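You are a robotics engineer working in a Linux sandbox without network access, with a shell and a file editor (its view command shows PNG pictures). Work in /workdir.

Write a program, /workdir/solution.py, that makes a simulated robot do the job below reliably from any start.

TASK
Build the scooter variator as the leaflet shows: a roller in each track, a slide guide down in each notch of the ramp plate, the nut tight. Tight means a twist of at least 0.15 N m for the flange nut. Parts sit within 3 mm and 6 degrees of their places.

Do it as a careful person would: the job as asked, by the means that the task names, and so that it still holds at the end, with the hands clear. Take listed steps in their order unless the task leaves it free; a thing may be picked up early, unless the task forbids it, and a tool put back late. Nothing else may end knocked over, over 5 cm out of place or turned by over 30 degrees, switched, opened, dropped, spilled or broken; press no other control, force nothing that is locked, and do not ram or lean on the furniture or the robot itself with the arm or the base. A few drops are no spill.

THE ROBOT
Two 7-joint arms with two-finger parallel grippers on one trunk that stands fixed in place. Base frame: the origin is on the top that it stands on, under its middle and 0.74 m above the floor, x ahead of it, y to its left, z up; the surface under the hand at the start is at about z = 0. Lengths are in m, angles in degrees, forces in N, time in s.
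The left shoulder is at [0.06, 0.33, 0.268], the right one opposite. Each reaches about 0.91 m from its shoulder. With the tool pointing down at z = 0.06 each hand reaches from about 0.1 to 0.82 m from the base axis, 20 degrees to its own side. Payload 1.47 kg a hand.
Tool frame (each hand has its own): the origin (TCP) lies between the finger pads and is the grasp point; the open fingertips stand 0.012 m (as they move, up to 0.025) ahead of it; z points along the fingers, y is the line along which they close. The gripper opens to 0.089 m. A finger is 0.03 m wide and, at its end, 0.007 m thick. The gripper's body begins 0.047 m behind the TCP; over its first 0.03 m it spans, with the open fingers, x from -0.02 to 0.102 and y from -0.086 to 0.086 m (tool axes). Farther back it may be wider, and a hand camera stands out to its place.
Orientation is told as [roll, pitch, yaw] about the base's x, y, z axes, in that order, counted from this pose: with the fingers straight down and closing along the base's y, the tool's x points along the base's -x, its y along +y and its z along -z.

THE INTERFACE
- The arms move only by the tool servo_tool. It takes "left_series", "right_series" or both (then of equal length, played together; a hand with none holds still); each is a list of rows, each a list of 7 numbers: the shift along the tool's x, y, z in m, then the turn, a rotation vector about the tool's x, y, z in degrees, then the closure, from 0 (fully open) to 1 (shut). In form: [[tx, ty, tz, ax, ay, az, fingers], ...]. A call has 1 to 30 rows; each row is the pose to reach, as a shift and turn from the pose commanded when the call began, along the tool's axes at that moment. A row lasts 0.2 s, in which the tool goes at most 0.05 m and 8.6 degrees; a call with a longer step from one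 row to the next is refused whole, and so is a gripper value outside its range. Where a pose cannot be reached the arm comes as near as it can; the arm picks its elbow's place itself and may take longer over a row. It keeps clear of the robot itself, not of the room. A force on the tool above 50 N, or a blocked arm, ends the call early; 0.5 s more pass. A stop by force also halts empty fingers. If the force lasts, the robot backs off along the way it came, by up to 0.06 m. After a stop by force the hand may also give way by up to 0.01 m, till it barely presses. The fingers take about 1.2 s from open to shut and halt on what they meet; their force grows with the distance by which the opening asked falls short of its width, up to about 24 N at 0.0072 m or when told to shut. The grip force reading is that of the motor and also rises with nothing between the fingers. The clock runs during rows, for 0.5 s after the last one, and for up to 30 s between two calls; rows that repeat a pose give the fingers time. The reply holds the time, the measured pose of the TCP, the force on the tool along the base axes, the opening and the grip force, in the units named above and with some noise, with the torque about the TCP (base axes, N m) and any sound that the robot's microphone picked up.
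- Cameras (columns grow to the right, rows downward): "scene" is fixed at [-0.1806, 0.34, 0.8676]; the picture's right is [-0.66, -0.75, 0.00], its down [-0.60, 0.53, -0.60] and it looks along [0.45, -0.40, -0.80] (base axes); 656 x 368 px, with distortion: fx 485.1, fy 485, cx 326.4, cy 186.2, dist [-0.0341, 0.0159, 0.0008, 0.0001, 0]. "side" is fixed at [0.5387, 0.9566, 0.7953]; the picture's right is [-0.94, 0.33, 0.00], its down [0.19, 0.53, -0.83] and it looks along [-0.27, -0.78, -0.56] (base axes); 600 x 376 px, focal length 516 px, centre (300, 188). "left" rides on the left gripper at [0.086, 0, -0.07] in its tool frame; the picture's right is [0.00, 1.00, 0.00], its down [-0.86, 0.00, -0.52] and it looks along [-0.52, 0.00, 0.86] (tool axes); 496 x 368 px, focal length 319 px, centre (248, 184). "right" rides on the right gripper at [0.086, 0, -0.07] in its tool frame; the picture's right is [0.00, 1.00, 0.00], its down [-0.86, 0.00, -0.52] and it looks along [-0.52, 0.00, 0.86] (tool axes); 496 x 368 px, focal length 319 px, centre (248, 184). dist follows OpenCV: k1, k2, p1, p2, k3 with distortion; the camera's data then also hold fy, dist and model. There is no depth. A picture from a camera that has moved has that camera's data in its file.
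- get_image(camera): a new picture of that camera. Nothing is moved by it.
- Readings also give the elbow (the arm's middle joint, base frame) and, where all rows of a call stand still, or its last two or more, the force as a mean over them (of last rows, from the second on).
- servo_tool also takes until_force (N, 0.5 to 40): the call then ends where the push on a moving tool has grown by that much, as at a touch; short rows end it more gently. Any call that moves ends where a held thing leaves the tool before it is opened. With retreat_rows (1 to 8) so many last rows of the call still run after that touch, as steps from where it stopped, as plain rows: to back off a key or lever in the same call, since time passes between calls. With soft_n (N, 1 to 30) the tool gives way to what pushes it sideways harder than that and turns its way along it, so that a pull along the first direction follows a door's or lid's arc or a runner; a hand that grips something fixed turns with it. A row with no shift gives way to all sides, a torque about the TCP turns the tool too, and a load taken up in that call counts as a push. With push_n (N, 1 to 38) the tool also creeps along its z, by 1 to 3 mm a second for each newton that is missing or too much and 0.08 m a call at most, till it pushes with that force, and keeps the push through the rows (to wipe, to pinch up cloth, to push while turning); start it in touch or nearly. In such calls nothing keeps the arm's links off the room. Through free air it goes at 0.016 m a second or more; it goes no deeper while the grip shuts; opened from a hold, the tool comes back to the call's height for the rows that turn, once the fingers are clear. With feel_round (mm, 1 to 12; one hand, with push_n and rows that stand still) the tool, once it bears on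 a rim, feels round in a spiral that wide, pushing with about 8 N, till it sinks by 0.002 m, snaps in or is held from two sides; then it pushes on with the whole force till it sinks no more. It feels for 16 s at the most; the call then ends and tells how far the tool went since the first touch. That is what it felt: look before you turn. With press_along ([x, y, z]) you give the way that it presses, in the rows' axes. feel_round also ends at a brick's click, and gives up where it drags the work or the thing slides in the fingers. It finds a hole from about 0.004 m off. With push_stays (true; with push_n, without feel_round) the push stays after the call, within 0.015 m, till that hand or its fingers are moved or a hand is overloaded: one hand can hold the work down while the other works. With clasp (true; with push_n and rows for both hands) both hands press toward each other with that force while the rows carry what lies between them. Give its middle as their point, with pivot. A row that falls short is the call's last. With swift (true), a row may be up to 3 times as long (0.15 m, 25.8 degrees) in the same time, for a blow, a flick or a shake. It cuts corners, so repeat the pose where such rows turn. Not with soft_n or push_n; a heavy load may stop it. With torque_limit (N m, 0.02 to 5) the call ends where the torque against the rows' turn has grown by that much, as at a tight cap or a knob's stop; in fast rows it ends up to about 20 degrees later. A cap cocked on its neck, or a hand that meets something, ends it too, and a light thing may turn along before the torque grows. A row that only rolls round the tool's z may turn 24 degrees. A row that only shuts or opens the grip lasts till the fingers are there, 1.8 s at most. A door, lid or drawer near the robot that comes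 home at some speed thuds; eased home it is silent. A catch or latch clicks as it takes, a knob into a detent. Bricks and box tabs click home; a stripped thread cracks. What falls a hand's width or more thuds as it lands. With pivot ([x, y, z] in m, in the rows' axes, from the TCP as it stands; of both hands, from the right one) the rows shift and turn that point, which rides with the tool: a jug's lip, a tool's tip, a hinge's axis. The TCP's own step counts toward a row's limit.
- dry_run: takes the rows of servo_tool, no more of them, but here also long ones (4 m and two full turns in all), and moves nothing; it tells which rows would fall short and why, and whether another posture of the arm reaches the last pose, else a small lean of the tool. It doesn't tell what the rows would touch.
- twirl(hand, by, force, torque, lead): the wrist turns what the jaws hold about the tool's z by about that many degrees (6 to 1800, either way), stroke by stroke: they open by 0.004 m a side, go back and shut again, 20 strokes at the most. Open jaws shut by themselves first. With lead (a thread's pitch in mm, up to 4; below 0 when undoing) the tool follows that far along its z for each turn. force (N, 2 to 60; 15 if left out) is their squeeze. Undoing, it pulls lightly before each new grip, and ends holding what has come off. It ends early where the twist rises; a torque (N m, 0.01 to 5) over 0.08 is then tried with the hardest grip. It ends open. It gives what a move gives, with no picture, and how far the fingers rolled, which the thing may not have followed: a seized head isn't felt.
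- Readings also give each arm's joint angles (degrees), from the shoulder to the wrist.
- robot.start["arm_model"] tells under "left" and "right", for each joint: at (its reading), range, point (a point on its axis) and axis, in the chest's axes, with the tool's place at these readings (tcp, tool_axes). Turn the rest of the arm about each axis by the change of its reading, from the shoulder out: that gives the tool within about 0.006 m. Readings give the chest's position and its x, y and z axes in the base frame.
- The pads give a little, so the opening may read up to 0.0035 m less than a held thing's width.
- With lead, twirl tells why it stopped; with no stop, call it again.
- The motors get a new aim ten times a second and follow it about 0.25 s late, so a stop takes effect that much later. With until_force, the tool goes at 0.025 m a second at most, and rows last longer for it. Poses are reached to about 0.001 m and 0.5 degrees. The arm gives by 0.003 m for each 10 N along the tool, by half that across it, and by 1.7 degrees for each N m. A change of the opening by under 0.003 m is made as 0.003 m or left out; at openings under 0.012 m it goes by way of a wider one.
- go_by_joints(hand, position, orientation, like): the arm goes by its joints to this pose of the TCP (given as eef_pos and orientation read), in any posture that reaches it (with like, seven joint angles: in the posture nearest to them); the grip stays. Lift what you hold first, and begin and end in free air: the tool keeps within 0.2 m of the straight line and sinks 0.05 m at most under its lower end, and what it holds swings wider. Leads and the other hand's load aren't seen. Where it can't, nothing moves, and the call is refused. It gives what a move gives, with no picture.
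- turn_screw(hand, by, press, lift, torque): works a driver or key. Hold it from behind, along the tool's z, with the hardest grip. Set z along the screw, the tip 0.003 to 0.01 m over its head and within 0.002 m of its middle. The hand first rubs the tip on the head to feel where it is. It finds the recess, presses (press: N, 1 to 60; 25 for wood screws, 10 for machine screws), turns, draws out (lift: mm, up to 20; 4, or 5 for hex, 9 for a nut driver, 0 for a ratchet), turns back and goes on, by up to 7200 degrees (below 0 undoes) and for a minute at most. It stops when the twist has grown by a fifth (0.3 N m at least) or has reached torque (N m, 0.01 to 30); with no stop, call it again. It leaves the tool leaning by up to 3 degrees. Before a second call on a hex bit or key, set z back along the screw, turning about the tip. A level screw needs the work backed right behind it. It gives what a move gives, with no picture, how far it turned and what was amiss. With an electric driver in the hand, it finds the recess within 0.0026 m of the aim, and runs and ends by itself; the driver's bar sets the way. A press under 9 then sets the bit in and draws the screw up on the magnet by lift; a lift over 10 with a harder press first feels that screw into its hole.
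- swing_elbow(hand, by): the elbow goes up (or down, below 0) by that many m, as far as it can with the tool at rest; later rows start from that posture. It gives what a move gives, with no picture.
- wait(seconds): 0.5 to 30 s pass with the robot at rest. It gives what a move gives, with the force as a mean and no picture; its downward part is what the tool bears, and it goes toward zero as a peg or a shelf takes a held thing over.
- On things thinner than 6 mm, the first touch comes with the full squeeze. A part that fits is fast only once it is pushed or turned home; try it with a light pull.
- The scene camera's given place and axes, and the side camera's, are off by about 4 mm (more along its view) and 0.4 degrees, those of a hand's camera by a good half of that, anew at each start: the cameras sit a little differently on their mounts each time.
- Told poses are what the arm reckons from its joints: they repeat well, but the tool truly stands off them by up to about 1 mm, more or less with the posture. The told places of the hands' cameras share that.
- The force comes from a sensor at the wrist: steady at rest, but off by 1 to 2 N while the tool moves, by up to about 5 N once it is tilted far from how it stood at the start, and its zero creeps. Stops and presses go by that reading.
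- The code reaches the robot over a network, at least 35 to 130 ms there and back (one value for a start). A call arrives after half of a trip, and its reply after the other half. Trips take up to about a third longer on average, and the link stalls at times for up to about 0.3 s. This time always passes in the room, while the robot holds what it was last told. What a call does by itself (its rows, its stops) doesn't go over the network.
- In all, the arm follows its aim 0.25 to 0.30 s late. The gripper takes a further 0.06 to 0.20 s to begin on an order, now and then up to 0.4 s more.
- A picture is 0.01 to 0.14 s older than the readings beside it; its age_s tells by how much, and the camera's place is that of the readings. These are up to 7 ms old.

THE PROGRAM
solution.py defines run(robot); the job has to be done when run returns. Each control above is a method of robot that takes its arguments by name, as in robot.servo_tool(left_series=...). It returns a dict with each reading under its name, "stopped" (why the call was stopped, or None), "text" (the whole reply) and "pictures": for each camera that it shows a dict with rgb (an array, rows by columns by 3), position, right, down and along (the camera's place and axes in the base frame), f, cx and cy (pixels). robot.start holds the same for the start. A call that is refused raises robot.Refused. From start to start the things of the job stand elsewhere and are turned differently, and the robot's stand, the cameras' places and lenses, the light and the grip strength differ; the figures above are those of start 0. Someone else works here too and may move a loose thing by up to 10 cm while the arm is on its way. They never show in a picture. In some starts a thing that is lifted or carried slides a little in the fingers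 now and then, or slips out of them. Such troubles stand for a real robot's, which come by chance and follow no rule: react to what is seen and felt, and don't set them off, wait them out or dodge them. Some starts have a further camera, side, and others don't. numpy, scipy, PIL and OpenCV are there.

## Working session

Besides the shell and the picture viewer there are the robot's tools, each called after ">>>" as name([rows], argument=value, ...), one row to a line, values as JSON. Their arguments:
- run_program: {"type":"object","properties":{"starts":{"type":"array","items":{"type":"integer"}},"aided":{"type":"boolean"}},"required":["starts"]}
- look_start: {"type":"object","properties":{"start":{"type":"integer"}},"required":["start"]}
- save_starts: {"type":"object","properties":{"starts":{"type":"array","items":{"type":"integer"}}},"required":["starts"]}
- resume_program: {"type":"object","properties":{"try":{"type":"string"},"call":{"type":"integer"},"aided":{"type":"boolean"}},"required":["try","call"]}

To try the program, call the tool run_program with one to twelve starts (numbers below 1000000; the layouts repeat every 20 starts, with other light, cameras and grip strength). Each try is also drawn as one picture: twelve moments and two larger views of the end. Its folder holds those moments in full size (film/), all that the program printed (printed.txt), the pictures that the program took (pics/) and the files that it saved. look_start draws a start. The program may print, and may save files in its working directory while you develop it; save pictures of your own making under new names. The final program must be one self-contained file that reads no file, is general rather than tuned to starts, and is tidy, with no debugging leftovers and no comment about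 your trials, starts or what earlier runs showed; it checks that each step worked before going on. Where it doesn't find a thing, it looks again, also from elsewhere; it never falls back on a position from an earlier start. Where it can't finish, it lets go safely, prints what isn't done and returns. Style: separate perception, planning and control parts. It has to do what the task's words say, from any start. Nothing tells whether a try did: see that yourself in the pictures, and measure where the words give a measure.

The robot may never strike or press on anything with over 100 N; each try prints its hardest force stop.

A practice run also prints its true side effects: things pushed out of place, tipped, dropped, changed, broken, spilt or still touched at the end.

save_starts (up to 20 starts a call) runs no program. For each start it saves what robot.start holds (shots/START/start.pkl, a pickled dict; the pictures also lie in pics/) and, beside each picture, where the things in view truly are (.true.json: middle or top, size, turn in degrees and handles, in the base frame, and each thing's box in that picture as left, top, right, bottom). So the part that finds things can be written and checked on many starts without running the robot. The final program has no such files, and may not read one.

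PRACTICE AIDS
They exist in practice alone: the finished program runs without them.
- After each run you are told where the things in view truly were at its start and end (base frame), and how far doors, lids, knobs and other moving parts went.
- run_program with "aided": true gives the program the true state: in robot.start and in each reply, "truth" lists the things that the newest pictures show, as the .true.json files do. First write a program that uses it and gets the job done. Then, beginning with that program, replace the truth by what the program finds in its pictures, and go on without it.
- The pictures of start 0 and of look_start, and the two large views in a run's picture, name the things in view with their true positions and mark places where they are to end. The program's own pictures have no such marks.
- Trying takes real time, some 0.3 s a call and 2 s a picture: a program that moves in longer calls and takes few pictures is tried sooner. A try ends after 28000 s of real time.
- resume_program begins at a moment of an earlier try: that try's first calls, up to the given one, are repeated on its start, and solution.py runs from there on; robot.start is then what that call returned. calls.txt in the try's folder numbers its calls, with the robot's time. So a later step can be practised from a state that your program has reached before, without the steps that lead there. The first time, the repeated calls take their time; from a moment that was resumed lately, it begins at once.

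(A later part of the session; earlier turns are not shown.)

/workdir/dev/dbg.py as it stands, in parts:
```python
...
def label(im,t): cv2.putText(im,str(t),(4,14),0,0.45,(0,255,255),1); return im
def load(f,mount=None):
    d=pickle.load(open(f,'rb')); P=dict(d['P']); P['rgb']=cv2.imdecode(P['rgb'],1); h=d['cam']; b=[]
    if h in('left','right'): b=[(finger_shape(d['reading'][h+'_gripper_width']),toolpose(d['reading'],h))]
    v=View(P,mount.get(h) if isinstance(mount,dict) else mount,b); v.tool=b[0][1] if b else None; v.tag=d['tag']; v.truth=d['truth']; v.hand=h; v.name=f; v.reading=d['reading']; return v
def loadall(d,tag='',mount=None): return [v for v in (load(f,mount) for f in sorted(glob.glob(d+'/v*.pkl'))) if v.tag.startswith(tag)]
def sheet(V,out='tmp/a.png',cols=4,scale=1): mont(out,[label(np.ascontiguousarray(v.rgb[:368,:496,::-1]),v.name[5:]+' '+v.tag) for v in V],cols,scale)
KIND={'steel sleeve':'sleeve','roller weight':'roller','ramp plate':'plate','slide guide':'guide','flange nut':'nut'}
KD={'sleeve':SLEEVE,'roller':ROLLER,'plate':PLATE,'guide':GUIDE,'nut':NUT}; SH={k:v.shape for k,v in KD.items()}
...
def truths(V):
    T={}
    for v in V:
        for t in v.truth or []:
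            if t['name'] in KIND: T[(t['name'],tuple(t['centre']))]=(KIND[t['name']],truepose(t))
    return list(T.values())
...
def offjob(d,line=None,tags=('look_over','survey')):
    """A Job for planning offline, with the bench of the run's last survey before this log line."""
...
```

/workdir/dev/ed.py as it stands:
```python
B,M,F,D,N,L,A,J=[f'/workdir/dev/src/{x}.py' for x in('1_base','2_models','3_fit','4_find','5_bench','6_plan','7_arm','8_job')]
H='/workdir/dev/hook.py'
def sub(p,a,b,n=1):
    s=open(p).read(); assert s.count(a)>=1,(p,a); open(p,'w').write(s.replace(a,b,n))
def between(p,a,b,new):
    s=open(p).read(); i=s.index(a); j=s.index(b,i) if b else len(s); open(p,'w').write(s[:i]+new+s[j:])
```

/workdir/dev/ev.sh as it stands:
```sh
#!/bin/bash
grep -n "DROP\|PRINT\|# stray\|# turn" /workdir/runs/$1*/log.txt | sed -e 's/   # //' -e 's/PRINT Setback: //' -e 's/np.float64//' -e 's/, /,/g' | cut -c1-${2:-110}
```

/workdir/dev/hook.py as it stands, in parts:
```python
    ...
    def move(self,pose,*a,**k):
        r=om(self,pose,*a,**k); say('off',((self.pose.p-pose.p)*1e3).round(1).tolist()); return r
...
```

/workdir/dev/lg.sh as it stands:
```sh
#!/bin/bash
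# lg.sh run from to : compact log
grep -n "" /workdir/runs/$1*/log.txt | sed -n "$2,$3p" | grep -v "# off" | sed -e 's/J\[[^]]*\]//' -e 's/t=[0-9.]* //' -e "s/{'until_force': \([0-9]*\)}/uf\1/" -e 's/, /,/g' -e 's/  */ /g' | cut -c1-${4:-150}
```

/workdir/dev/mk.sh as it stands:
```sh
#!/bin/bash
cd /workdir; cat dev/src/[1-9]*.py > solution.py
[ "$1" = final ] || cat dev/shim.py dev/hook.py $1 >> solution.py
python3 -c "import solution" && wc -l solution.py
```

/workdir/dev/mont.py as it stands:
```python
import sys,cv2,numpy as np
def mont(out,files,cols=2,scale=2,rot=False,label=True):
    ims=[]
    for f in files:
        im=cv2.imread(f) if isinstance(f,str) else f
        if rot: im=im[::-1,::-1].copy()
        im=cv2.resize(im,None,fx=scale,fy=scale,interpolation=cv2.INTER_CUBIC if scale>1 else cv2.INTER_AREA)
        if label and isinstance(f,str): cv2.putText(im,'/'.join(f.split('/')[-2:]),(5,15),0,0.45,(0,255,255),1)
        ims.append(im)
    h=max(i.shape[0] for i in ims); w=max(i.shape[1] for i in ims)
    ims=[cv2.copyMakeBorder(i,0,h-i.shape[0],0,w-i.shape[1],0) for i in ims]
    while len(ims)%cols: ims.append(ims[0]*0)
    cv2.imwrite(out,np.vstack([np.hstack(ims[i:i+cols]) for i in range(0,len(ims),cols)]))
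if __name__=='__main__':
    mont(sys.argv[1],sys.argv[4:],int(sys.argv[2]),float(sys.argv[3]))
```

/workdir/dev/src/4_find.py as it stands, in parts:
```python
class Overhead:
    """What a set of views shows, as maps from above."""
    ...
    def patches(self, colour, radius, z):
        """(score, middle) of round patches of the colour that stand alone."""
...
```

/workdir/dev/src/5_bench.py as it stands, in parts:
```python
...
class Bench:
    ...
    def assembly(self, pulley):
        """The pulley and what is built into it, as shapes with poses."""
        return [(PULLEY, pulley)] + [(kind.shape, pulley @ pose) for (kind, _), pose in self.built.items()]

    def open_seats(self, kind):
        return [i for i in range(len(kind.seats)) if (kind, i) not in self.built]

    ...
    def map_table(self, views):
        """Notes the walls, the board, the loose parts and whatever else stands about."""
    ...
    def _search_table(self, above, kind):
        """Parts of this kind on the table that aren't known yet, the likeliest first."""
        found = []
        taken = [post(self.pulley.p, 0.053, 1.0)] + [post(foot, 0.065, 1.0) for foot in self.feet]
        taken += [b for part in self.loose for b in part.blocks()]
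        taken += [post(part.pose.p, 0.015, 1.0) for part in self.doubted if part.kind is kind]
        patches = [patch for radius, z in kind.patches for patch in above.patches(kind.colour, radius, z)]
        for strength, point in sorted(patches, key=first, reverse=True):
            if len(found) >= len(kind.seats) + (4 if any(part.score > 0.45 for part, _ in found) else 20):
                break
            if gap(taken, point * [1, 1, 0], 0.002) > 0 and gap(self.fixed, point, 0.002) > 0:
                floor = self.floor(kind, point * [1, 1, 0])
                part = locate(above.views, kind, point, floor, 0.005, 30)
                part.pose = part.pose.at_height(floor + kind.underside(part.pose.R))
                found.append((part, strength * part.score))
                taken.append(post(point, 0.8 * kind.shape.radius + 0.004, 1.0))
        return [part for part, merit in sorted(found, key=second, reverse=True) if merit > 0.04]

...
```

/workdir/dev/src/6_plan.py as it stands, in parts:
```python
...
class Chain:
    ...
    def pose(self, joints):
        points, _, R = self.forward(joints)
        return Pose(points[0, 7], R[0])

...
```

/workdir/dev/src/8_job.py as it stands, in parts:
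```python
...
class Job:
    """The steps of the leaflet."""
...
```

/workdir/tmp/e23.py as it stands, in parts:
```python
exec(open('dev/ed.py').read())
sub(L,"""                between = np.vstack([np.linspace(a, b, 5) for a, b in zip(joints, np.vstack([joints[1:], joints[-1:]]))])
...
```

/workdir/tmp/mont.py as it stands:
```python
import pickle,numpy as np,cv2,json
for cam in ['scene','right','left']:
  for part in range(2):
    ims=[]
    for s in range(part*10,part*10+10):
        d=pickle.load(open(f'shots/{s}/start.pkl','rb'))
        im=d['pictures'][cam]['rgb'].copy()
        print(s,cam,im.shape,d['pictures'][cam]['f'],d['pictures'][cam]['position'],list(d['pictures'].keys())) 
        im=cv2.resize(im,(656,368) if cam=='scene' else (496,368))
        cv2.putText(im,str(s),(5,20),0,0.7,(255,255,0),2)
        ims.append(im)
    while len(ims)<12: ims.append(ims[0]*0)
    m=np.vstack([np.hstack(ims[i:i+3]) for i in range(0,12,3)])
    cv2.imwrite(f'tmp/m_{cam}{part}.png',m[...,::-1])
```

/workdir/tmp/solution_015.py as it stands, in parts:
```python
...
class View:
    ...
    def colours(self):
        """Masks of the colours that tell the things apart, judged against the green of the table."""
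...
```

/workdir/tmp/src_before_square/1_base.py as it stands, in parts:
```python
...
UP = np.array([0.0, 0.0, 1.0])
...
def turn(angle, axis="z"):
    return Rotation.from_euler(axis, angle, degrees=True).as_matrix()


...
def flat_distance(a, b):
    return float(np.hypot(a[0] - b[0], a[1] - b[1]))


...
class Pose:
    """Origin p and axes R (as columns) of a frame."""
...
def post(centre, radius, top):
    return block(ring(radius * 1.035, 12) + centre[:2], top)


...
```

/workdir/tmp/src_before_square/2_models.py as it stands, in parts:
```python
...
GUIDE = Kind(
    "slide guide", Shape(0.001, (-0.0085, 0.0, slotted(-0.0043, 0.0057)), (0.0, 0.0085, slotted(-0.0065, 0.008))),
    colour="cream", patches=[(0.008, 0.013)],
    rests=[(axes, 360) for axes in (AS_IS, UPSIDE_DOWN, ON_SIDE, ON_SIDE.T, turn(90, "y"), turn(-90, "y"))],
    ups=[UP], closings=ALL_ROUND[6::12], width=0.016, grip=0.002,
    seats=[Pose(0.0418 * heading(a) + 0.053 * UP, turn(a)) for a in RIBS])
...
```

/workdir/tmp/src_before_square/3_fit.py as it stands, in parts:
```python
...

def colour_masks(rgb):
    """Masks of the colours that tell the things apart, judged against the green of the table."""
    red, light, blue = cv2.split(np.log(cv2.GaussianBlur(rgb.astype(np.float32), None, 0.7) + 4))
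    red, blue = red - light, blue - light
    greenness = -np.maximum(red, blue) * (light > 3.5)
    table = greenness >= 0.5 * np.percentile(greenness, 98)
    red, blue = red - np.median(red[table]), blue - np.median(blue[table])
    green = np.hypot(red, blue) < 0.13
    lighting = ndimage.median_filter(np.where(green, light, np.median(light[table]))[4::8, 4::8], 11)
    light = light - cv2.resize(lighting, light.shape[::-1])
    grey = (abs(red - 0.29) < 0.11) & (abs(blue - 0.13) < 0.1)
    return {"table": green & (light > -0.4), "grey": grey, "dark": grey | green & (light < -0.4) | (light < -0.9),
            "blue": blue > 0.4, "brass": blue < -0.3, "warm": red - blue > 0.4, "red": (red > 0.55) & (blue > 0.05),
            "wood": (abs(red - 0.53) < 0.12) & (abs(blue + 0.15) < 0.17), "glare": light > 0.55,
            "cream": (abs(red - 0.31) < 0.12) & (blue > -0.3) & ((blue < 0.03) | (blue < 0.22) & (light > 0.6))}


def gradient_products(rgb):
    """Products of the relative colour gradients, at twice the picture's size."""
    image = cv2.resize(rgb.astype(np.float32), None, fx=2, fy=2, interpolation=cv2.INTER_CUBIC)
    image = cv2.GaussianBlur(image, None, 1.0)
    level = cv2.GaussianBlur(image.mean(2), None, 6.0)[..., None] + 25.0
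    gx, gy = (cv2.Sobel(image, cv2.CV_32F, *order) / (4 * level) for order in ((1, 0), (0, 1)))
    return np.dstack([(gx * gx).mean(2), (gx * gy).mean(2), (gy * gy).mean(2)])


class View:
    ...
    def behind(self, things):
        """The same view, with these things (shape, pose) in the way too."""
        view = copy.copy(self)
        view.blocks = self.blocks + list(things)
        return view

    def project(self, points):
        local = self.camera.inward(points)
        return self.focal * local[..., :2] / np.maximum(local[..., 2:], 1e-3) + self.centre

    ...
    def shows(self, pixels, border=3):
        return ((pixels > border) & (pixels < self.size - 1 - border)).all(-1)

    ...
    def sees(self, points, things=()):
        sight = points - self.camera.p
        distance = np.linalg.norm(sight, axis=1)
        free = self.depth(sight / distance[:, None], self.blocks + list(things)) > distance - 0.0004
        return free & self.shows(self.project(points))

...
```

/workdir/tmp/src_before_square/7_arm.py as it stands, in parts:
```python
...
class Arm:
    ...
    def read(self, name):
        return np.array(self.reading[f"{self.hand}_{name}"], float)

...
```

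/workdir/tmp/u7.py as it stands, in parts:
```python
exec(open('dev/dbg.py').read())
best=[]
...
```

```bash
cd /workdir && for r in 034_start31 034_start29 034_start32; do echo == $r; dev/ev.sh $r | cut -c1-150; done; n=$(wc -l < runs/034_start31/log.txt); dev/lg.sh 034_start31 $((n-32)) $n 190; python3 - <<'EOF'
import pickle,glob
f=sorted(glob.glob('/workdir/runs/034_start31/v*.pkl'))[-1]
D=pickle.load(open(f,'rb')); print(f,[ (t['name'],t['centre'],t['tilt']) for t in D['truth'] if 'nut' in t['name']])
EOF
```

```text
== 034_start31
206:the roller slipped out of the fingers.
342:stopped (left hand): the held thing left the tool; the commanded pose is now the measured one.
483:stopped (right hand): the held thing left the tool; the commanded pose is now the measured one.
485:stopped (right hand): the held thing left the tool; the commanded pose is now the measured one.
713:PRINT The variator is built and its nut is tight.
== 034_start29
495:the slide guide isn't where it was seen.
522:stray slide guide [305.9,-131.4,48.6] [-23.8,83.0,19.1] 0.09
533:the slide guide isn't where it was seen.
585:stray slide guide [309.2,-124.6,51.5] [129.2,22.9,-116.1] 0.1
586:stray slide guide [375.7,-145.4,52.9] [-0.5,-0.5,-60.7] 0.6
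587:stray slide guide [323.2,-64.2,52.2] [-85.1,-155.3,1.1] 0.11
685:PRINT The variator is built and its nut is tight.
== 034_start32
534:the flange nut isn't where it was seen.
615:PRINT The variator is built and its nut is tight.
681:442 servo r [0.2222,-0.0856,0.0296] [0.1,0.0,-72.4] F[-0.4,0.3,-0.6] w=0.0187 
682:443 picture 132 right take flange nut
683: # grip flange nut [-0.3 0. 23.6] d[0.4,0.2,-0.0] r[-0.0,0.0,0.0] 0.77
684:444 servo r [0.2222,-0.0855,0.0489] [0.1,0.0,-72.4] F[-0.6,0.1,-1.1] w=0.0187 uf15 
686:445 servo r [0.2221,-0.086,0.1168] [0.1,0.0,-72.4] F[-0.7,0.2,-0.9] w=0.0187 
688:446 go_by r [0.3548,-0.0103,0.1286] [0.1,-0.1,-150.1] F[-0.8,0.2,-1.0] w=0.0187 
689:447 servo r [0.3545,-0.0105,0.117] [0.1,-0.1,-150.1] F[-0.7,0.4,-0.8] w=0.0187 
691:448 picture 133 right line_up
692: # held flange nut [ 0.1 0.2 23.6] d[0.0,-0.3,0.1] r[0.0,0.0,0.0] 0.77
693:449 servo r [0.3545,-0.0106,0.109] [0.1,-0.1,-150.1] F[-0.7,-0.1,-0.9] w=0.0187 uf8 
695:450 servo r [0.3563,-0.0103,0.1087] [0.1,-0.1,-150.1] F[-0.6,0.2,-0.8] w=0.0187 
697:451 servo r [0.3547,-0.0104,0.1085] [0.1,-0.1,-150.1] F[-0.7,0.3,-1.0] w=0.0187 
699:452 servo r [0.3548,-0.0105,0.1009] [0.1,-0.1,-150.1] F[-0.6,0.6,-0.3] w=0.0187 uf4 stopped in row 6 (right hand): the force on the tool changed by as much as was asked; the commanded po
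701:453 twirl r [0.3552,-0.01,0.0971] [0.4,-0.1,70.0] F[-0.6,0.2,-0.8] w=0.0293 {'by': 1080,'force': 15,'torque': 0.3,'lead': 1.25} 1040.0 
702:454 twirl r [0.3552,-0.0101,0.0949] [0.2,-0.6,79.7] F[-0.6,0.1,-0.8] w=0.0293 {'by': 1080,'force': 15,'torque': 0.3,'lead': 1.25} 890.0 
703:455 twirl r [0.3548,-0.0109,0.0936] [-0.5,0.0,-135.9] F[-0.1,0.1,-0.8] w=0.0295 {'by': 1080,'force': 15,'torque': 0.3,'lead': 1.25} 263.0 the twist at the wrist rose to the torque asked 
704:456 servo r [0.3548,-0.0108,0.0935] [-0.5,0.0,-135.9] F[-0.1,0.4,-0.8] w=0.0355 
705:457 servo r [0.3547,-0.0109,0.1351] [-0.5,0.1,-135.9] F[0.2,-0.2,-0.6] w=0.0355 
707:458 go_by r [0.3551,-0.0101,0.135] [0.0,-0.1,-177.8] F[-0.2,0.2,-0.8] w=0.0355 
708:459 picture 134 right look_into_pulley
709:460 go_by r [0.355,-0.0099,0.1347] [-0.1,-0.1,-87.7] F[-0.2,0.0,-0.8] w=0.0355 
710:461 picture 135 right look_into_pulley
711: # seated flange nut d[-0.2,-0.0,-0.7] r[0.1,0.5,15.1] 0.62
712:462 go_by r [0.33,-0.3602,0.3199] [-0.2,0.2,110.1] F[-0.4,0.1,-0.7] w=0.0355 
713: # PRINT The variator is built and its nut is tight.
/workdir/runs/034_start31/v135.pkl [('flange nut', [0.355, -0.01, 0.07], 0)]
```

View /workdir/runs/034_start31/film.png

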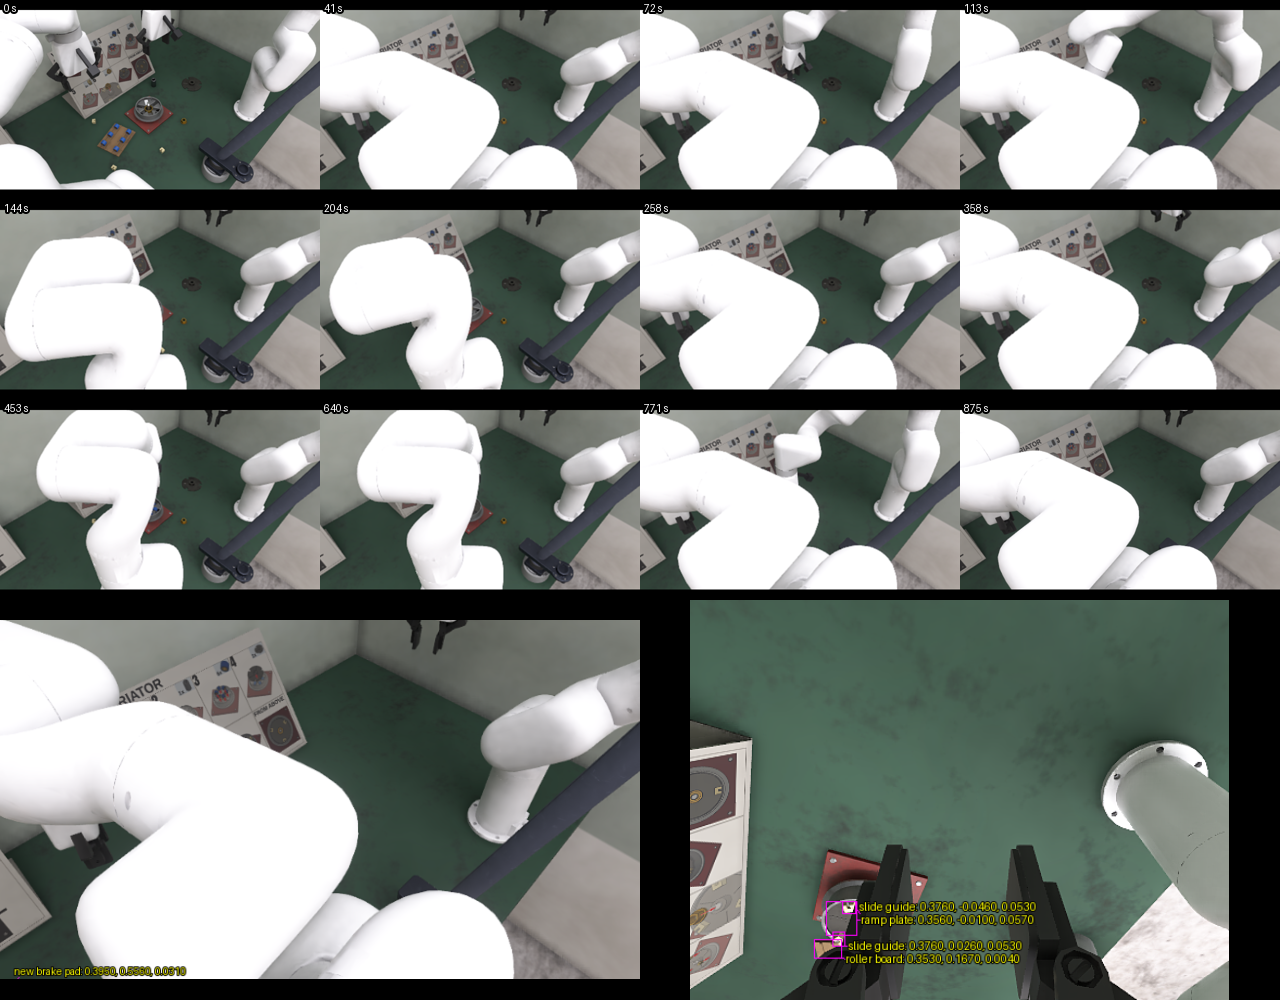

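```bash
cd /workdir && dev/lg.sh 034_start29 484 600 260 | grep -E "#|examine" | cut -c1-260; python3 - <<'EOF'
import pickle,glob,re
L=open('/workdir/runs/034_start29/log.txt').read().splitlines()
for n in range(470,610):
    m=re.match(r'\d+ picture (\d+) \w+ examine',L[n])
    if m:
        D=pickle.load(open(f'/workdir/runs/034_start29/v{int(m[1]):03d}.pkl','rb')); print(n+1,m[1],D['reading'][D['cam']+'_eef_pos'],[(t['centre'],t['tilt']) for t in D['truth'] if 'guide' in t['name']])
EOF
dev/lg.sh 034_start31 476 490 200
```

```text
485: # seated slide guide d[0.1,0.0,0.2] r[-0.3,-0.1,-0.0] 0.63
488:305 picture 78 left examine slide guide
489: # locate slide guide [291.5,696.1,8.0] [70.7,67.0,67.0] 0.14
490: # settle slide guide 0.13
492:307 picture 79 left examine slide guide
493: # locate slide guide [290.1,699.6,17.9] [-42.5,-54.3,67.2] 0.14
494: # settle slide guide 0.24
495: # PRINT Setback: the slide guide isn't where it was seen.
518: # seated slide guide d[2.0,0.5,-0.7] r[0.5,-0.5,0.1] 0.08
519: # seated slide guide d[0.0,0.1,0.0] r[-0.1,0.9,0.0] 0.52
520: # seated slide guide d[-0.1,0.4,-0.0] r[-0.2,-0.3,-0.8] 0.68
521: # loose [('flange',[486,-151,8],0.51),('slide ',[537,370,6],0.33)]
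522: # stray slide guide [305.9,-131.4,48.6] [-23.8,83.0,19.1] 0.09
526:333 picture 90 left examine slide guide
527: # locate slide guide [538.9,379.2,8.0] [90.0,-1.4,-1.4] 0.23
528: # settle slide guide 0.19
530:335 picture 91 left examine slide guide
531: # locate slide guide [539.0,369.1,14.4] [2.0,-123.1,129.9] 0.2
532: # settle slide guide 0.21
533: # PRINT Setback: the slide guide isn't where it was seen.
581: # seated slide guide d[2.0,0.2,0.1] r[-0.0,-0.8,0.0] 0.1
582: # seated slide guide d[0.1,0.0,0.1] r[-0.4,0.5,0.3] 0.57
583: # seated slide guide d[-0.1,0.4,-0.1] r[-0.3,-0.2,-0.8] 0.59
584: # loose [('flange',[485,-150,9],0.45),('slide ',[213,-19,9],0.33)]
585: # stray slide guide [309.2,-124.6,51.5] [129.2,22.9,-116.1] 0.1
586: # stray slide guide [375.7,-145.4,52.9] [-0.5,-0.5,-60.7] 0.6
587: # stray slide guide [323.2,-64.2,52.2] [-85.1,-155.3,1.1] 0.11
591:386 picture 114 right examine slide guide
592: # locate slide guide [214.7,-19.0,8.5] [-0.0,-0.0,-118.4] 0.57
593: # settle slide guide 0.56
599:391 picture 115 left examine slide guide
600: # locate slide guide [214.6,-19.1,9.0] [1.4,0.9,-118.7] 0.65
488 78 [0.2881, 0.7025, 0.115] [([0.376, -0.146, 0.053], 0), ([0.214, -0.02, 0.009], 0), ([0.313, -0.11, 0.053], 0)]
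492 79 [0.2883, 0.7021, 0.1146] [([0.376, -0.146, 0.053], 0), ([0.214, -0.02, 0.009], 0), ([0.313, -0.11, 0.053], 0)]
526 90 [0.5367, 0.3702, 0.1146] [([0.376, -0.146, 0.053], 0), ([0.214, -0.02, 0.009], 0), ([0.313, -0.11, 0.053], 0)]
530 91 [0.5369, 0.3697, 0.1146] [([0.376, -0.146, 0.053], 0), ([0.214, -0.02, 0.009], 0), ([0.313, -0.11, 0.053], 0)]
591 114 [0.2128, -0.0194, 0.1148] [([0.376, -0.146, 0.053], 0), ([0.214, -0.02, 0.009], 0), ([0.313, -0.11, 0.053], 0)]
599 115 [0.2141, -0.0185, 0.062] [([0.376, -0.146, 0.053], 0), ([0.214, -0.02, 0.009], 0), ([0.313, -0.11, 0.053], 0)]
476:303 picture 87 right take ramp plate
477: # grip ramp plate [ 0.3 0. 22.6] d[-0.2,-0.1,-0.0] r[0.0,0.0,0.1] 0.79
478:304 servo r [0.3437,-0.287,0.05] [0.0,0.1,156.8] F[-0.4,0.3,-2.6] w=0.0281 uf15 
480:305 servo r [0.3431,-0.2869,0.1171] [0.0,0.1,156.8] F[-0.6,0.4,-2.8] w=0.0281 
482:306 go_by r [0.3556,-0.0097,0.1304] [0.2,0.4,-119.9] F[-0.8,0.2,-0.8] w=0.0 stopped (right hand): the held thing left the tool; the commanded pose is now the measured one
483: # PRINT Setback: stopped (right hand): the held thing left the tool; the commanded pose is now the measured one.
484:307 go_by r [0.3556,-0.0099,0.1302] [0.2,0.3,-119.9] F[-0.7,0.1,-0.8] w=0.0 stopped (right hand): the held thing left the tool; the commanded pose is now the measured one
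485: # PRINT Setback: stopped (right hand): the held thing left the tool; the commanded pose is now the measured one.
486:308 go_by r [0.3295,-0.3606,0.3198] [0.0,-0.1,109.9] F[-0.1,0.3,-0.8] w=0.0 
487:309 go_by l [0.3307,0.3198,0.3198] [0.0,0.0,89.9] F[-0.4,1.0,0.0] w=0.0211 
488:310 servo l [0.3308,0.3198,0.3197] [0.0,0.0,90.0] F[-0.5,1.0,-0.2] w=0.0888 
489:311 picture 88 left look_over_table
490:312 go_by l [0.2801,0.1299,0.3197] [-0.1,0.0,-0.4] F[-0.6,1.0,0.2] w=0.0883 
```

```bash
cd /workdir && grep -n "# loose" runs/034_start29/log.txt | head -1 | cut -c1-600; cat > tmp/u8.py <<'EOF'
exec(open('dev/dbg.py').read())
d='runs/034_start29'
job=offjob(d,30)
V=job.views; print([v.name[-7:] for v in V])
pt=np.array([0.214,-0.02,0.009]); ims=[]
for v in V[::-1]:
    u=v.project(pt).astype(int); ok=v.sees(pt[None]+UP*0.008)[0]
    if not v.shows(u): print('out',v.name); continue
    c=np.pad(v.rgb,((30,30),(30,30),(0,0)))[u[1]:u[1]+60,u[0]:u[0]+60,::-1]
    m=np.pad(v.colours['cream'],30)[u[1]:u[1]+60,u[0]:u[0]+60]
    print(v.name,u,ok,v.rgb[u[1]-1,u[0]],m.sum())
    ims+= [label(cv2.resize(np.ascontiguousarray(c),None,fx=4,fy=4,interpolation=0),v.name[-7:]),cv2.resize(np.dstack([m*255]*3).astype(np.uint8),None,fx=4,fy=4,interpolation=0)]
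mont('tmp/a.png',ims,6,1)
b=job.bench
_loc=locate
def locate(views,kind,point,*a):
    r=_loc(views,kind,point,*a)
    if kind is GUIDE: print('cand',point.round(3),round(r.score,2))
    return r
b.map_table(V)
above=Overhead([v.behind(b.assembly(b.pulley)) for v in V],(-0.02,0.76),(-0.7,0.7))
print([(round(s,2),p.round(3).tolist()) for s,p in sorted(above.patches('cream',0.008,0.013),key=first,reverse=True)[:20]])
print([(p.pose.p.round(3),round(p.score,2)) for p in b.loose if p.kind is GUIDE])
EOF
python3 tmp/u8.py
```

```text
34:   # loose [('ramp p', [247, -276, 9], 0.6), ('roller', [405, 95, 16], 0.56), ('roller', [398, 51, 16], 0.51), ('roller', [349, 103, 16], 0.48), ('roller', [342, 60, 16], 0.47), ('roller', [335, 16, 16], 0.47), ('roller', [391, 7, 16], 0.48), ('flange', [485, -151, 8], 0.53), ('sleeve', [232, 64, 21], 0.58), ('slide ', [480, -21, 9], 0.7), ('slide ', [454, 84, 9], 0.67), ('slide ', [288, 702, 8], 0.32)]
['006.pkl', '005.pkl', '004.pkl', '003.pkl', '002.pkl', '001.pkl']
out runs/034_start29/v001.pkl
runs/034_start29/v002.pkl [109  13] True [227 222 214] 216
runs/034_start29/v003.pkl [259 302] True [155 146 125] 52
out runs/034_start29/v004.pkl
runs/034_start29/v005.pkl [352  13] True [148 135  92] 75
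runs/034_start29/v006.pkl [243 288] True [255 255 248] 60
cand [ 0.478 -0.02   0.013] 0.7
cand [0.452 0.084 0.013] 0.66
cand [0.286 0.69  0.013] 0.29
cand [0.404 0.698 0.013] 0.27
cand [0.262 0.51  0.013] 0.16
cand [0.606 0.15  0.013] 0.03
cand [0.288 0.51  0.013] 0.21
[(0.77, [0.478, -0.02, 0.013]), (0.75, [0.452, 0.084, 0.013]), (0.68, [0.076, 0.278, 0.013]), (0.67, [0.116, -0.316, 0.013]), (0.64, [0.078, -0.386, 0.013]), (0.64, [0.1, 0.37, 0.013]), (0.61, [0.076, 0.384, 0.013]), (0.61, [0.534, 0.38, 0.013]), (0.58, [0.63, -0.118, 0.013]), (0.57, [0.692, -0.09, 0.013]), (0.56, [0.1, 0.29, 0.013]), (0.54, [0.286, 0.69, 0.013]), (0.49, [0.066, -0.278, 0.013]), (0.49, [0.674, -0.178, 0.013]), (0.49, [0.714, -0.064, 0.013]), (0.47, [0.622, -0.356, 0.013]), (0.46, [0.656, -0.192, 0.013]), (0.46, [0.72, 0.022, 0.013]), (0.45, [0.404, 0.698, 0.013]), (0.41, [0.022, 0.376, 0.013])]
[(array([ 0.48 , -0.021,  0.009]), 0.7), (array([0.452, 0.084, 0.009]), 0.66), (array([0.289, 0.697, 0.008]), 0.29)]
```

View /workdir/tmp/a.png

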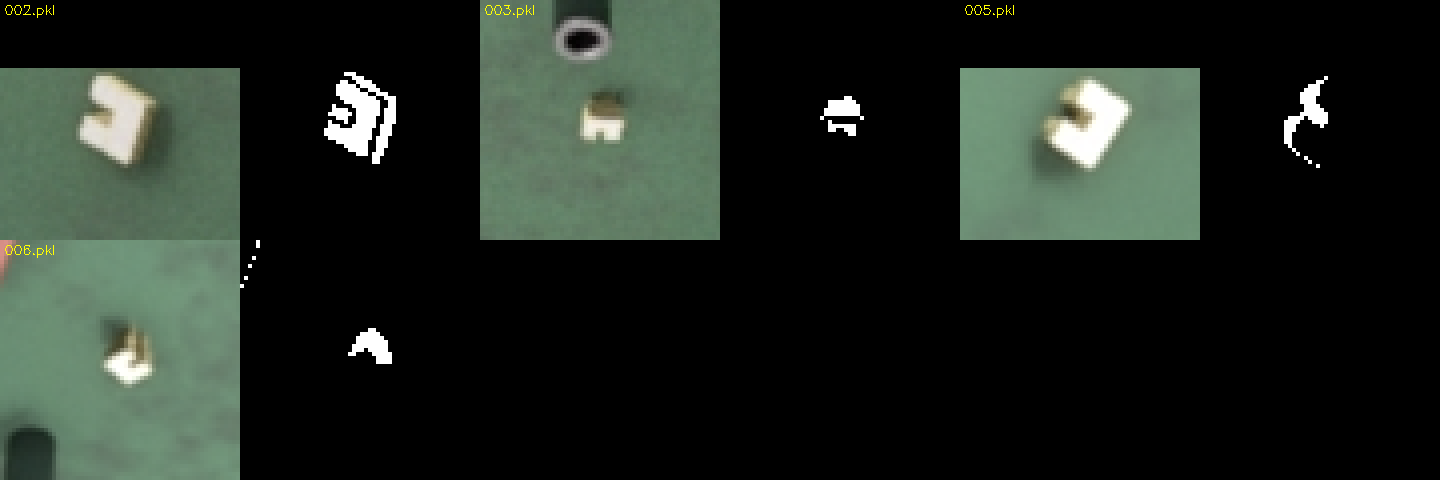

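```bash
cd /workdir && cat > tmp/u9.py <<'EOF'
exec(open('dev/dbg.py').read())
if len(sys.argv)>1: exec(open(sys.argv[1]).read())
tot=0;miss=0;T0=time.time(); S={k:[] for k in KD}
for d in sorted(glob.glob('runs/03[1-9]_*')):
    job=offjob(d,30); V=job.views; b=job.bench
    b.map_table(V); out=[]
    for k,p in truths(V):
        near=[q for q in b.loose if q.kind is KD[k] and flat_distance(q.pose.p,p.p)<0.008]; tot+=1
        if not near: miss+=1; out.append((k,p.p.round(3).tolist()))
        else: S[k].append(near[0].score)
    if out: print(d,out)
print(tot,miss,round(time.time()-T0),{k:(round(min(v),2),round(np.mean(v),2)) for k,v in S.items()})
EOF
python3 tmp/u9.py > tmp/u9_before.txt 2>&1 &
sleep 1; cp -r dev/src tmp/src_before_clip; cat > tmp/e24.py <<'EOF'
exec(open('dev/ed.py').read())
between(F,'def colour_masks','def gradient_products','''def colour_masks(rgb):
    """Masks of the colours that tell the things apart, judged against the green of the table."""
    red, light, blue = cv2.split(np.log(cv2.GaussianBlur(rgb.astype(np.float32), None, 0.7) + 4))
    overexposed = np.minimum(red, light) > np.log(245)
    red, blue = red - light, blue - light
    greenness = -np.maximum(red, blue) * (light > 3.5)
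    table = greenness >= 0.5 * np.percentile(greenness, 98)
    red, blue = red - np.median(red[table]), blue - np.median(blue[table])
    green = np.hypot(red, blue) < 0.13
    lighting = ndimage.median_filter(np.where(green, light, np.median(light[table]))[4::8, 4::8], 11)
    light = light - cv2.resize(lighting, light.shape[::-1])
    grey = (abs(red - 0.29) < 0.11) & (abs(blue - 0.13) < 0.1)
    cream = (abs(red - 0.31) < 0.12) & (blue > -0.3) & ((blue < 0.03) | (blue < 0.22) & (light > 0.6))
    return {"table": green & (light > -0.4), "grey": grey, "dark": grey | green & (light < -0.4) | (light < -0.9),
            "blue": blue > 0.4, "brass": blue < -0.3, "warm": red - blue > 0.4, "red": (red > 0.55) & (blue > 0.05),
            "wood": (abs(red - 0.53) < 0.12) & (abs(blue + 0.15) < 0.17),
            "cream": cream | overexposed, "glare": (light > 0.55) | overexposed}


''')
sub(N,"        found = []\n        taken = [post(self.pulley.p, 0.053","        found, wanted = [], len(self.open_seats(kind))\n        taken = [post(self.pulley.p, 0.053")
sub(N,"if len(found) >= len(kind.seats) + (4 if any(part.score > 0.45 for part, _ in found) else 20):","if len(found) >= wanted + (4 if sum(part.score > 0.4 for part, _ in found) >= wanted else 20):")
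EOF
python3 tmp/e24.py; python3 tmp/u9.py > tmp/u9_after.txt 2>&1; wait; cat tmp/u9_before.txt tmp/u9_after.txt
```

```text
runs/034_start29 [('guide', [0.214, -0.02, 0.009])]
264 1 259 {'sleeve': (0.41, np.float64(0.64)), 'roller': (0.38, np.float64(0.52)), 'plate': (0.4, np.float64(0.59)), 'guide': (0.38, np.float64(0.54)), 'nut': (0.41, np.float64(0.54))}
264 0 261 {'sleeve': (0.41, np.float64(0.64)), 'roller': (0.38, np.float64(0.52)), 'plate': (0.4, np.float64(0.59)), 'guide': (0.38, np.float64(0.53)), 'nut': (0.41, np.float64(0.54))}
```

```bash
cd /workdir && cat dev/drops2.py; cat > dev/askew.py <<'EOF'

_square=Job.square; _turned=[]
def square(self,arm):
    _square(self,arm)
    if not _turned:
        _turned.append(1); arm.move(Pose(arm.aim.p,turn(4)@arm.aim.R))
Job.square=square
EOF
dev/mk.sh dev/askew.py
```

```text
# deliberate drops of the steel parts over the pulley
PLAN={'sleeve':['pulley'],'ramp plate':['pulley','pulley']}
_lower=Job.lower
def _dropping(self,arm,seating):
    kind=arm.held.kind; mode=PLAN[kind.name].pop(0) if PLAN[kind.name] else None
    if mode:
        rng=np.random.default_rng(int(arm.reading['t']*10)); r=arm.robot; goal=arm.chain.pose(seating.joints)
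        arm.travel(goal,seating.joints); arm.move(Pose(goal.p+rng.uniform(0.01,0.055)*heading(rng.uniform(0,360))+0.012*UP,goal.R))
        r.f.write(f'   # DROP {kind.name} {mode} {arm.pose.p-goal.p}\n')
        c=1-(arm.width+0.02)/0.089
        r.servo_tool(**{arm.hand+'_series':[[0,0,0,0,0,0,c] for i in (1,2,3)]})
        arm.move(arm.aim.raised(0.03))
        arm.reading=r.servo_tool(**{arm.hand+'_series':[[0,0,0,0,0,0,1]]}); arm.aim=arm.pose
        arm.check_hold()
    _lower(self,arm,seating)
Job.lower=_dropping
KINDS=(SLEEVE,PLATE); PATIENCE=6
1817 solution.py
```

>>> run_program(starts=[35,36], aided=true)

```text
start 35: the program ran to its end; ended at 1197 s after 593 calls; force stops 0; side effects: none; picture: runs/035_start35/film.png
truly, at the start (base frame, m): steel sleeve middle [0.235, 0.012, 0.021], turned 3.0 degrees; roller weight middle [0.31, 0.22, 0.016], turned -6.0 degrees; roller weight middle [0.306, 0.176, 0.016], turned -6.0 degrees; roller weight middle [0.301, 0.132, 0.016], turned -6.0 degrees; roller weight middle [0.367, 0.214, 0.016], turned 174.0 degrees; roller weight middle [0.363, 0.17, 0.016], turned 174.0 degrees; roller weight middle [0.358, 0.126, 0.016], turned 174.0 degrees; ramp plate middle [0.253, -0.265, 0.007], turned -156.0 degrees; slide guide middle [0.124, 0.005, 0.009], turned 67.0 degrees; slide guide middle [0.423, 0.097, 0.009], turned 123.0 degrees; slide guide middle [0.418, 0.25, 0.009], turned 81.0 degrees; flange nut middle [0.409, -0.187, 0.006], turned -64.0 degrees; roller board middle [0.334, 0.173, 0.004], turned -96.0 degrees; leaflet middle [0.593, -0.041, 0.133], turned -86.0 degrees; new brake pad middle [0.395, 0.556, 0.031], turned -90.0 degrees
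truly, at the end (base frame, m): steel sleeve middle [0.355, -0.01, 0.029], turned -111.0 degrees; roller weight middle [0.379, -0.023, 0.04], turned -30.0 degrees; roller weight middle [0.331, -0.023, 0.04], turned -150.0 degrees; roller weight middle [0.379, 0.003, 0.04], turned 30.0 degrees; roller weight middle [0.355, 0.017, 0.04], turned 88.0 degrees; roller weight middle [0.355, -0.038, 0.04], turned -90.0 degrees; roller weight middle [0.331, 0.004, 0.04], turned -30.0 degrees; ramp plate middle [0.355, -0.01, 0.057], turned 180.0 degrees; slide guide middle [0.313, -0.01, 0.053], turned 180.0 degrees; slide guide middle [0.376, 0.026, 0.053], turned 60.0 degrees; slide guide middle [0.376, -0.046, 0.053], turned -60.0 degrees; flange nut middle [0.355, -0.01, 0.07], turned -162.0 degrees; new brake pad middle [0.395, 0.556, 0.031], turned -90.0 degrees; roller board middle [0.334, 0.173, 0.004], turned -96.0 degrees; pad pin middle [0.275, 0.596, 0.016], turned -88.0 degrees; pad stand middle [0.395, 0.58, 0.01], turned -90.0 degrees
Setback: a ramp plate doesn't sit in its place.
Setback: the slide guide isn't where it was seen.
Setback: the slide guide isn't where it was seen.
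Setback: stopped (right hand): the held thing left the tool; the commanded pose is now the measured one.
The variator is built and its nut is tight.

start 36: the program ran to its end; ended at 1228 s after 646 calls; force stops 0; side effects: none; picture: runs/035_start36/film.png
truly, at the start (base frame, m): steel sleeve middle [0.194, 0.146, 0.021], turned 73.0 degrees; roller weight middle [0.321, 0.258, 0.016], turned -8.0 degrees; roller weight middle [0.315, 0.214, 0.016], turned -8.0 degrees; roller weight middle [0.308, 0.171, 0.016], turned -8.0 degrees; roller weight middle [0.378, 0.249, 0.016], turned 172.0 degrees; roller weight middle [0.371, 0.206, 0.016], turned 172.0 degrees; roller weight middle [0.365, 0.162, 0.016], turned 172.0 degrees; ramp plate middle [0.371, -0.301, 0.007], turned -130.0 degrees; slide guide middle [0.355, -0.193, 0.009], turned -101.0 degrees; slide guide middle [0.475, 0.202, 0.009], turned 101.0 degrees; slide guide middle [0.209, -0.085, 0.009], turned 152.0 degrees; flange nut middle [0.259, -0.137, 0.006], turned 79.0 degrees; roller board middle [0.343, 0.21, 0.004], turned -98.0 degrees; new brake pad middle [0.395, 0.556, 0.031], turned -90.0 degrees; leaflet middle [0.611, 0.082, 0.133], turned -87.0 degrees; pad stand middle [0.395, 0.58, 0.01], turned -90.0 degrees
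truly, at the end (base frame, m): steel sleeve middle [0.355, -0.01, 0.029], turned 42.0 degrees; roller weight middle [0.355, -0.038, 0.04], turned -90.0 degrees; roller weight middle [0.355, 0.018, 0.04], turned -89.0 degrees; roller weight middle [0.331, -0.024, 0.04], turned 30.0 degrees; roller weight middle [0.379, -0.024, 0.04], turned 150.0 degrees; roller weight middle [0.331, 0.003, 0.04], turned 150.0 degrees; roller weight middle [0.379, 0.003, 0.04], turned -150.0 degrees; ramp plate middle [0.355, -0.01, 0.057], turned -60.0 degrees; slide guide middle [0.314, -0.01, 0.053], turned 179.0 degrees; slide guide middle [0.376, 0.026, 0.053], turned 60.0 degrees; slide guide middle [0.375, -0.046, 0.053], turned -60.0 degrees; flange nut middle [0.355, -0.01, 0.07], turned -40.0 degrees; roller board middle [0.343, 0.21, 0.004], turned -99.0 degrees; new brake pad middle [0.395, 0.556, 0.031], turned -90.0 degrees; pad pin middle [0.275, 0.596, 0.016], turned -88.0 degrees; pad stand middle [0.395, 0.58, 0.01], turned -90.0 degrees
Setback: a ramp plate doesn't sit in its place.
Setback: the fingers missed the ramp plate.
Setback: the fingers missed the ramp plate.
Setback: the fingers missed the ramp plate.
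Setback: the fingers missed the ramp plate.
The variator is built and its nut is tight.
```

```bash
cd /workdir && dev/ev.sh 035_start36 | cut -c1-130; n=$(grep -n "fingers missed" runs/035_start36/log.txt | head -1 | cut -d: -f1); dev/lg.sh 035_start36 $((n-20)) $n 150; echo; dev/ev.sh 035_start35 | cut -c1-130;  grep -E "# loose|# locate slide" runs/035_start35/log.txt | cut -c1-250
```

```text
391:a ramp plate doesn't sit in its place.
417:stray ramp plate [351.7,-10.2,66.0] [0.0,0.0,64.2] 0.42
435:the fingers missed the ramp plate.
488:stray ramp plate [351.7,-9.6,66.0] [0.0,0.0,64.2] 0.43
506:the fingers missed the ramp plate.
557:stray ramp plate [351.7,-10.5,66.0] [0.0,0.0,64.0] 0.42
575:the fingers missed the ramp plate.
628:stray ramp plate [351.9,-10.0,66.0] [0.0,0.0,62.3] 0.43
646:the fingers missed the ramp plate.
697:stray ramp plate [351.6,-10.1,66.0] [0.0,0.0,65.0] 0.41
943:PRINT The variator is built and its nut is tight.
415: # seated ramp plate d[0.2,0.3,0.1] r[-0.1,0.1,4.1] 0.55
416: # loose [('flange',[259,-138,7],0.55),('slide ',[475,203,9],0.64),('slide ',[355,-194,9],0.54),('slide ',[207,-85,9],0.48)]
417: # stray ramp plate [351.7,-10.2,66.0] [0.0,0.0,64.2] 0.42
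418:263 go_by r [0.3519,-0.0102,0.1435] [0.0,-0.2,-59.9] F[0.3,-0.4,-0.4] w=0.0888 
419:264 servo r [0.352,-0.0104,0.1428] [0.0,-0.2,-59.8] F[0.2,-0.3,-0.3] w=0.0399 
420:265 picture 76 right examine ramp plate
421: # locate ramp plate [353.0,-7.7,66.0] [0.0,0.0,65.0] 0.35
422: # settle ramp plate 0.36
423:266 go_by r [0.353,-0.008,0.1166] [-0.3,0.1,-55.1] F[0.2,-0.3,-0.2] w=0.0399 
424:267 servo r [0.3532,-0.0081,0.1181] [-0.2,0.1,-55.1] F[0.2,-0.4,-0.2] w=0.0399 uf8 
426:268 picture 77 right examine ramp plate
427: # locate ramp plate [353.1,-7.5,66.0] [0.0,0.0,10.4] 0.32
428: # settle ramp plate 0.31
429:269 servo r [0.3535,-0.0077,0.1046] [-0.1,0.1,-51.8] F[0.3,-0.4,-0.2] w=0.0399 
431:270 servo r [0.3531,-0.008,0.0885] [-0.1,0.1,-51.8] F[0.1,-0.3,-0.2] w=0.0399 uf6 
433:271 servo r [0.353,-0.008,0.089] [-0.1,0.1,-51.8] F[-0.6,-0.9,1.4] w=0.0115 
434:272 servo r [0.353,-0.008,0.089] [-0.2,0.1,-51.8] F[0.1,-0.3,-0.2] w=0.0399 
435: # PRINT Setback: the fingers missed the ramp plate.

403:a ramp plate doesn't sit in its place.
429:stray ramp plate [355.5,-9.8,57.3] [0.1,0.6,64.1] 0.45
567:the slide guide isn't where it was seen.
594:stray slide guide [303.8,13.2,54.0] [49.6,73.3,18.1] 0.09
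595:stray slide guide [314.7,-9.8,68.2] [99.3,1.5,-147.5] 0.07
596:stray slide guide [376.2,26.2,52.9] [0.6,-1.4,60.5] 0.51
607:the slide guide isn't where it was seen.
659:stray slide guide [375.2,-45.0,53.3] [-0.5,0.1,-60.4] 0.46
660:stray slide guide [313.4,-20.2,53.3] [-50.2,-96.6,98.6] 0.1
673:turn ('right','[132.1,3.0,31.0] [-170.0,34.6,30.0]',(0.013),0.006,0)
721:stopped (right hand): the held thing left the tool; the commanded pose is now the measured one.
774:stray slide guide [305.6,17.8,53.3] [88.0,-20.9,-21.9] 0.11
775:stray slide guide [311.1,-19.2,58.6] [-95.0,-8.7,141.3] 0.08
776:stray slide guide [376.4,26.0,53.0] [-0.1,-2.3,60.7] 0.5
786:turn ('right','[207.1,-34.1,31.3] [-30.9,147.6,8.2]',(0.0131),0.006,78)
910:PRINT The variator is built and its nut is tight.
   # loose [('ramp p', [252, -265, 8], 0.48), ('roller', [309, 221, 16], 0.64), ('roller', [358, 128, 16], 0.52), ('roller', [363, 172, 16], 0.48), ('roller', [366, 216, 16], 0.47), ('roller', [300, 134, 16], 0.49), ('roller', [305, 177, 16], 0.45), 
   # loose [('flange', [410, -187, 7], 0.59), ('slide ', [417, 251, 9], 0.52), ('slide ', [423, 99, 9], 0.61), ('slide ', [285, 602, 8], 0.26)]
   # locate slide guide [421.8, 97.7, 8.5] [0.0, 0.0, 122.5] 0.71
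   # locate slide guide [421.7, 97.6, 8.4] [-0.3, 0.4, 122.6] 0.73
   # locate slide guide [416.6, 249.7, 8.5] [0.0, 0.0, 81.8] 0.66
   # locate slide guide [416.4, 249.4, 8.7] [-1.6, 1.7, 81.0] 0.74
   # locate slide guide [284.1, 611.5, 8.5] [0.0, 0.0, 90.1] 0.18
   # locate slide guide [281.7, 604.8, 3.1] [-85.7, -8.0, -6.8] 0.15
   # loose [('flange', [410, -187, 7], 0.6), ('slide ', [275, 565, 8], 0.28)]
   # locate slide guide [279.1, 569.3, 6.5] [126.3, 2.1, -126.3] 0.29
   # locate slide guide [265.8, 572.7, 21.6] [-5.9, 65.7, -7.0] 0.25
   # loose [('flange', [409, -188, 6], 0.52), ('slide ', [123, 5, 9], 0.34)]
   # locate slide guide [124.8, 3.9, 8.5] [0.0, 0.0, 67.5] 0.58
   # locate slide guide [123.9, 5.1, 6.4] [1.2, 0.1, 66.9] 0.65
   # locate slide guide [199.8, -0.4, 8.5] [0.0, 0.0, 36.6] 0.47
   # locate slide guide [199.2, -0.5, 8.5] [-0.7, 1.5, 36.7] 0.57
   # loose [('flange', [409, -187, 6], 0.52), ('slide ', [215, -30, 8], 0.37)]
   # locate slide guide [215.1, -30.8, 8.0] [78.6, -52.2, -52.2] 0.75
   # locate slide guide [215.3, -30.7, 7.6] [79.5, -52.2, -52.4] 0.68
   # locate slide guide [200.8, -52.1, 8.5] [-0.0, -0.0, -127.4] 0.57
   # locate slide guide [201.1, -52.0, 8.2] [0.5, -1.6, -126.6] 0.6
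```

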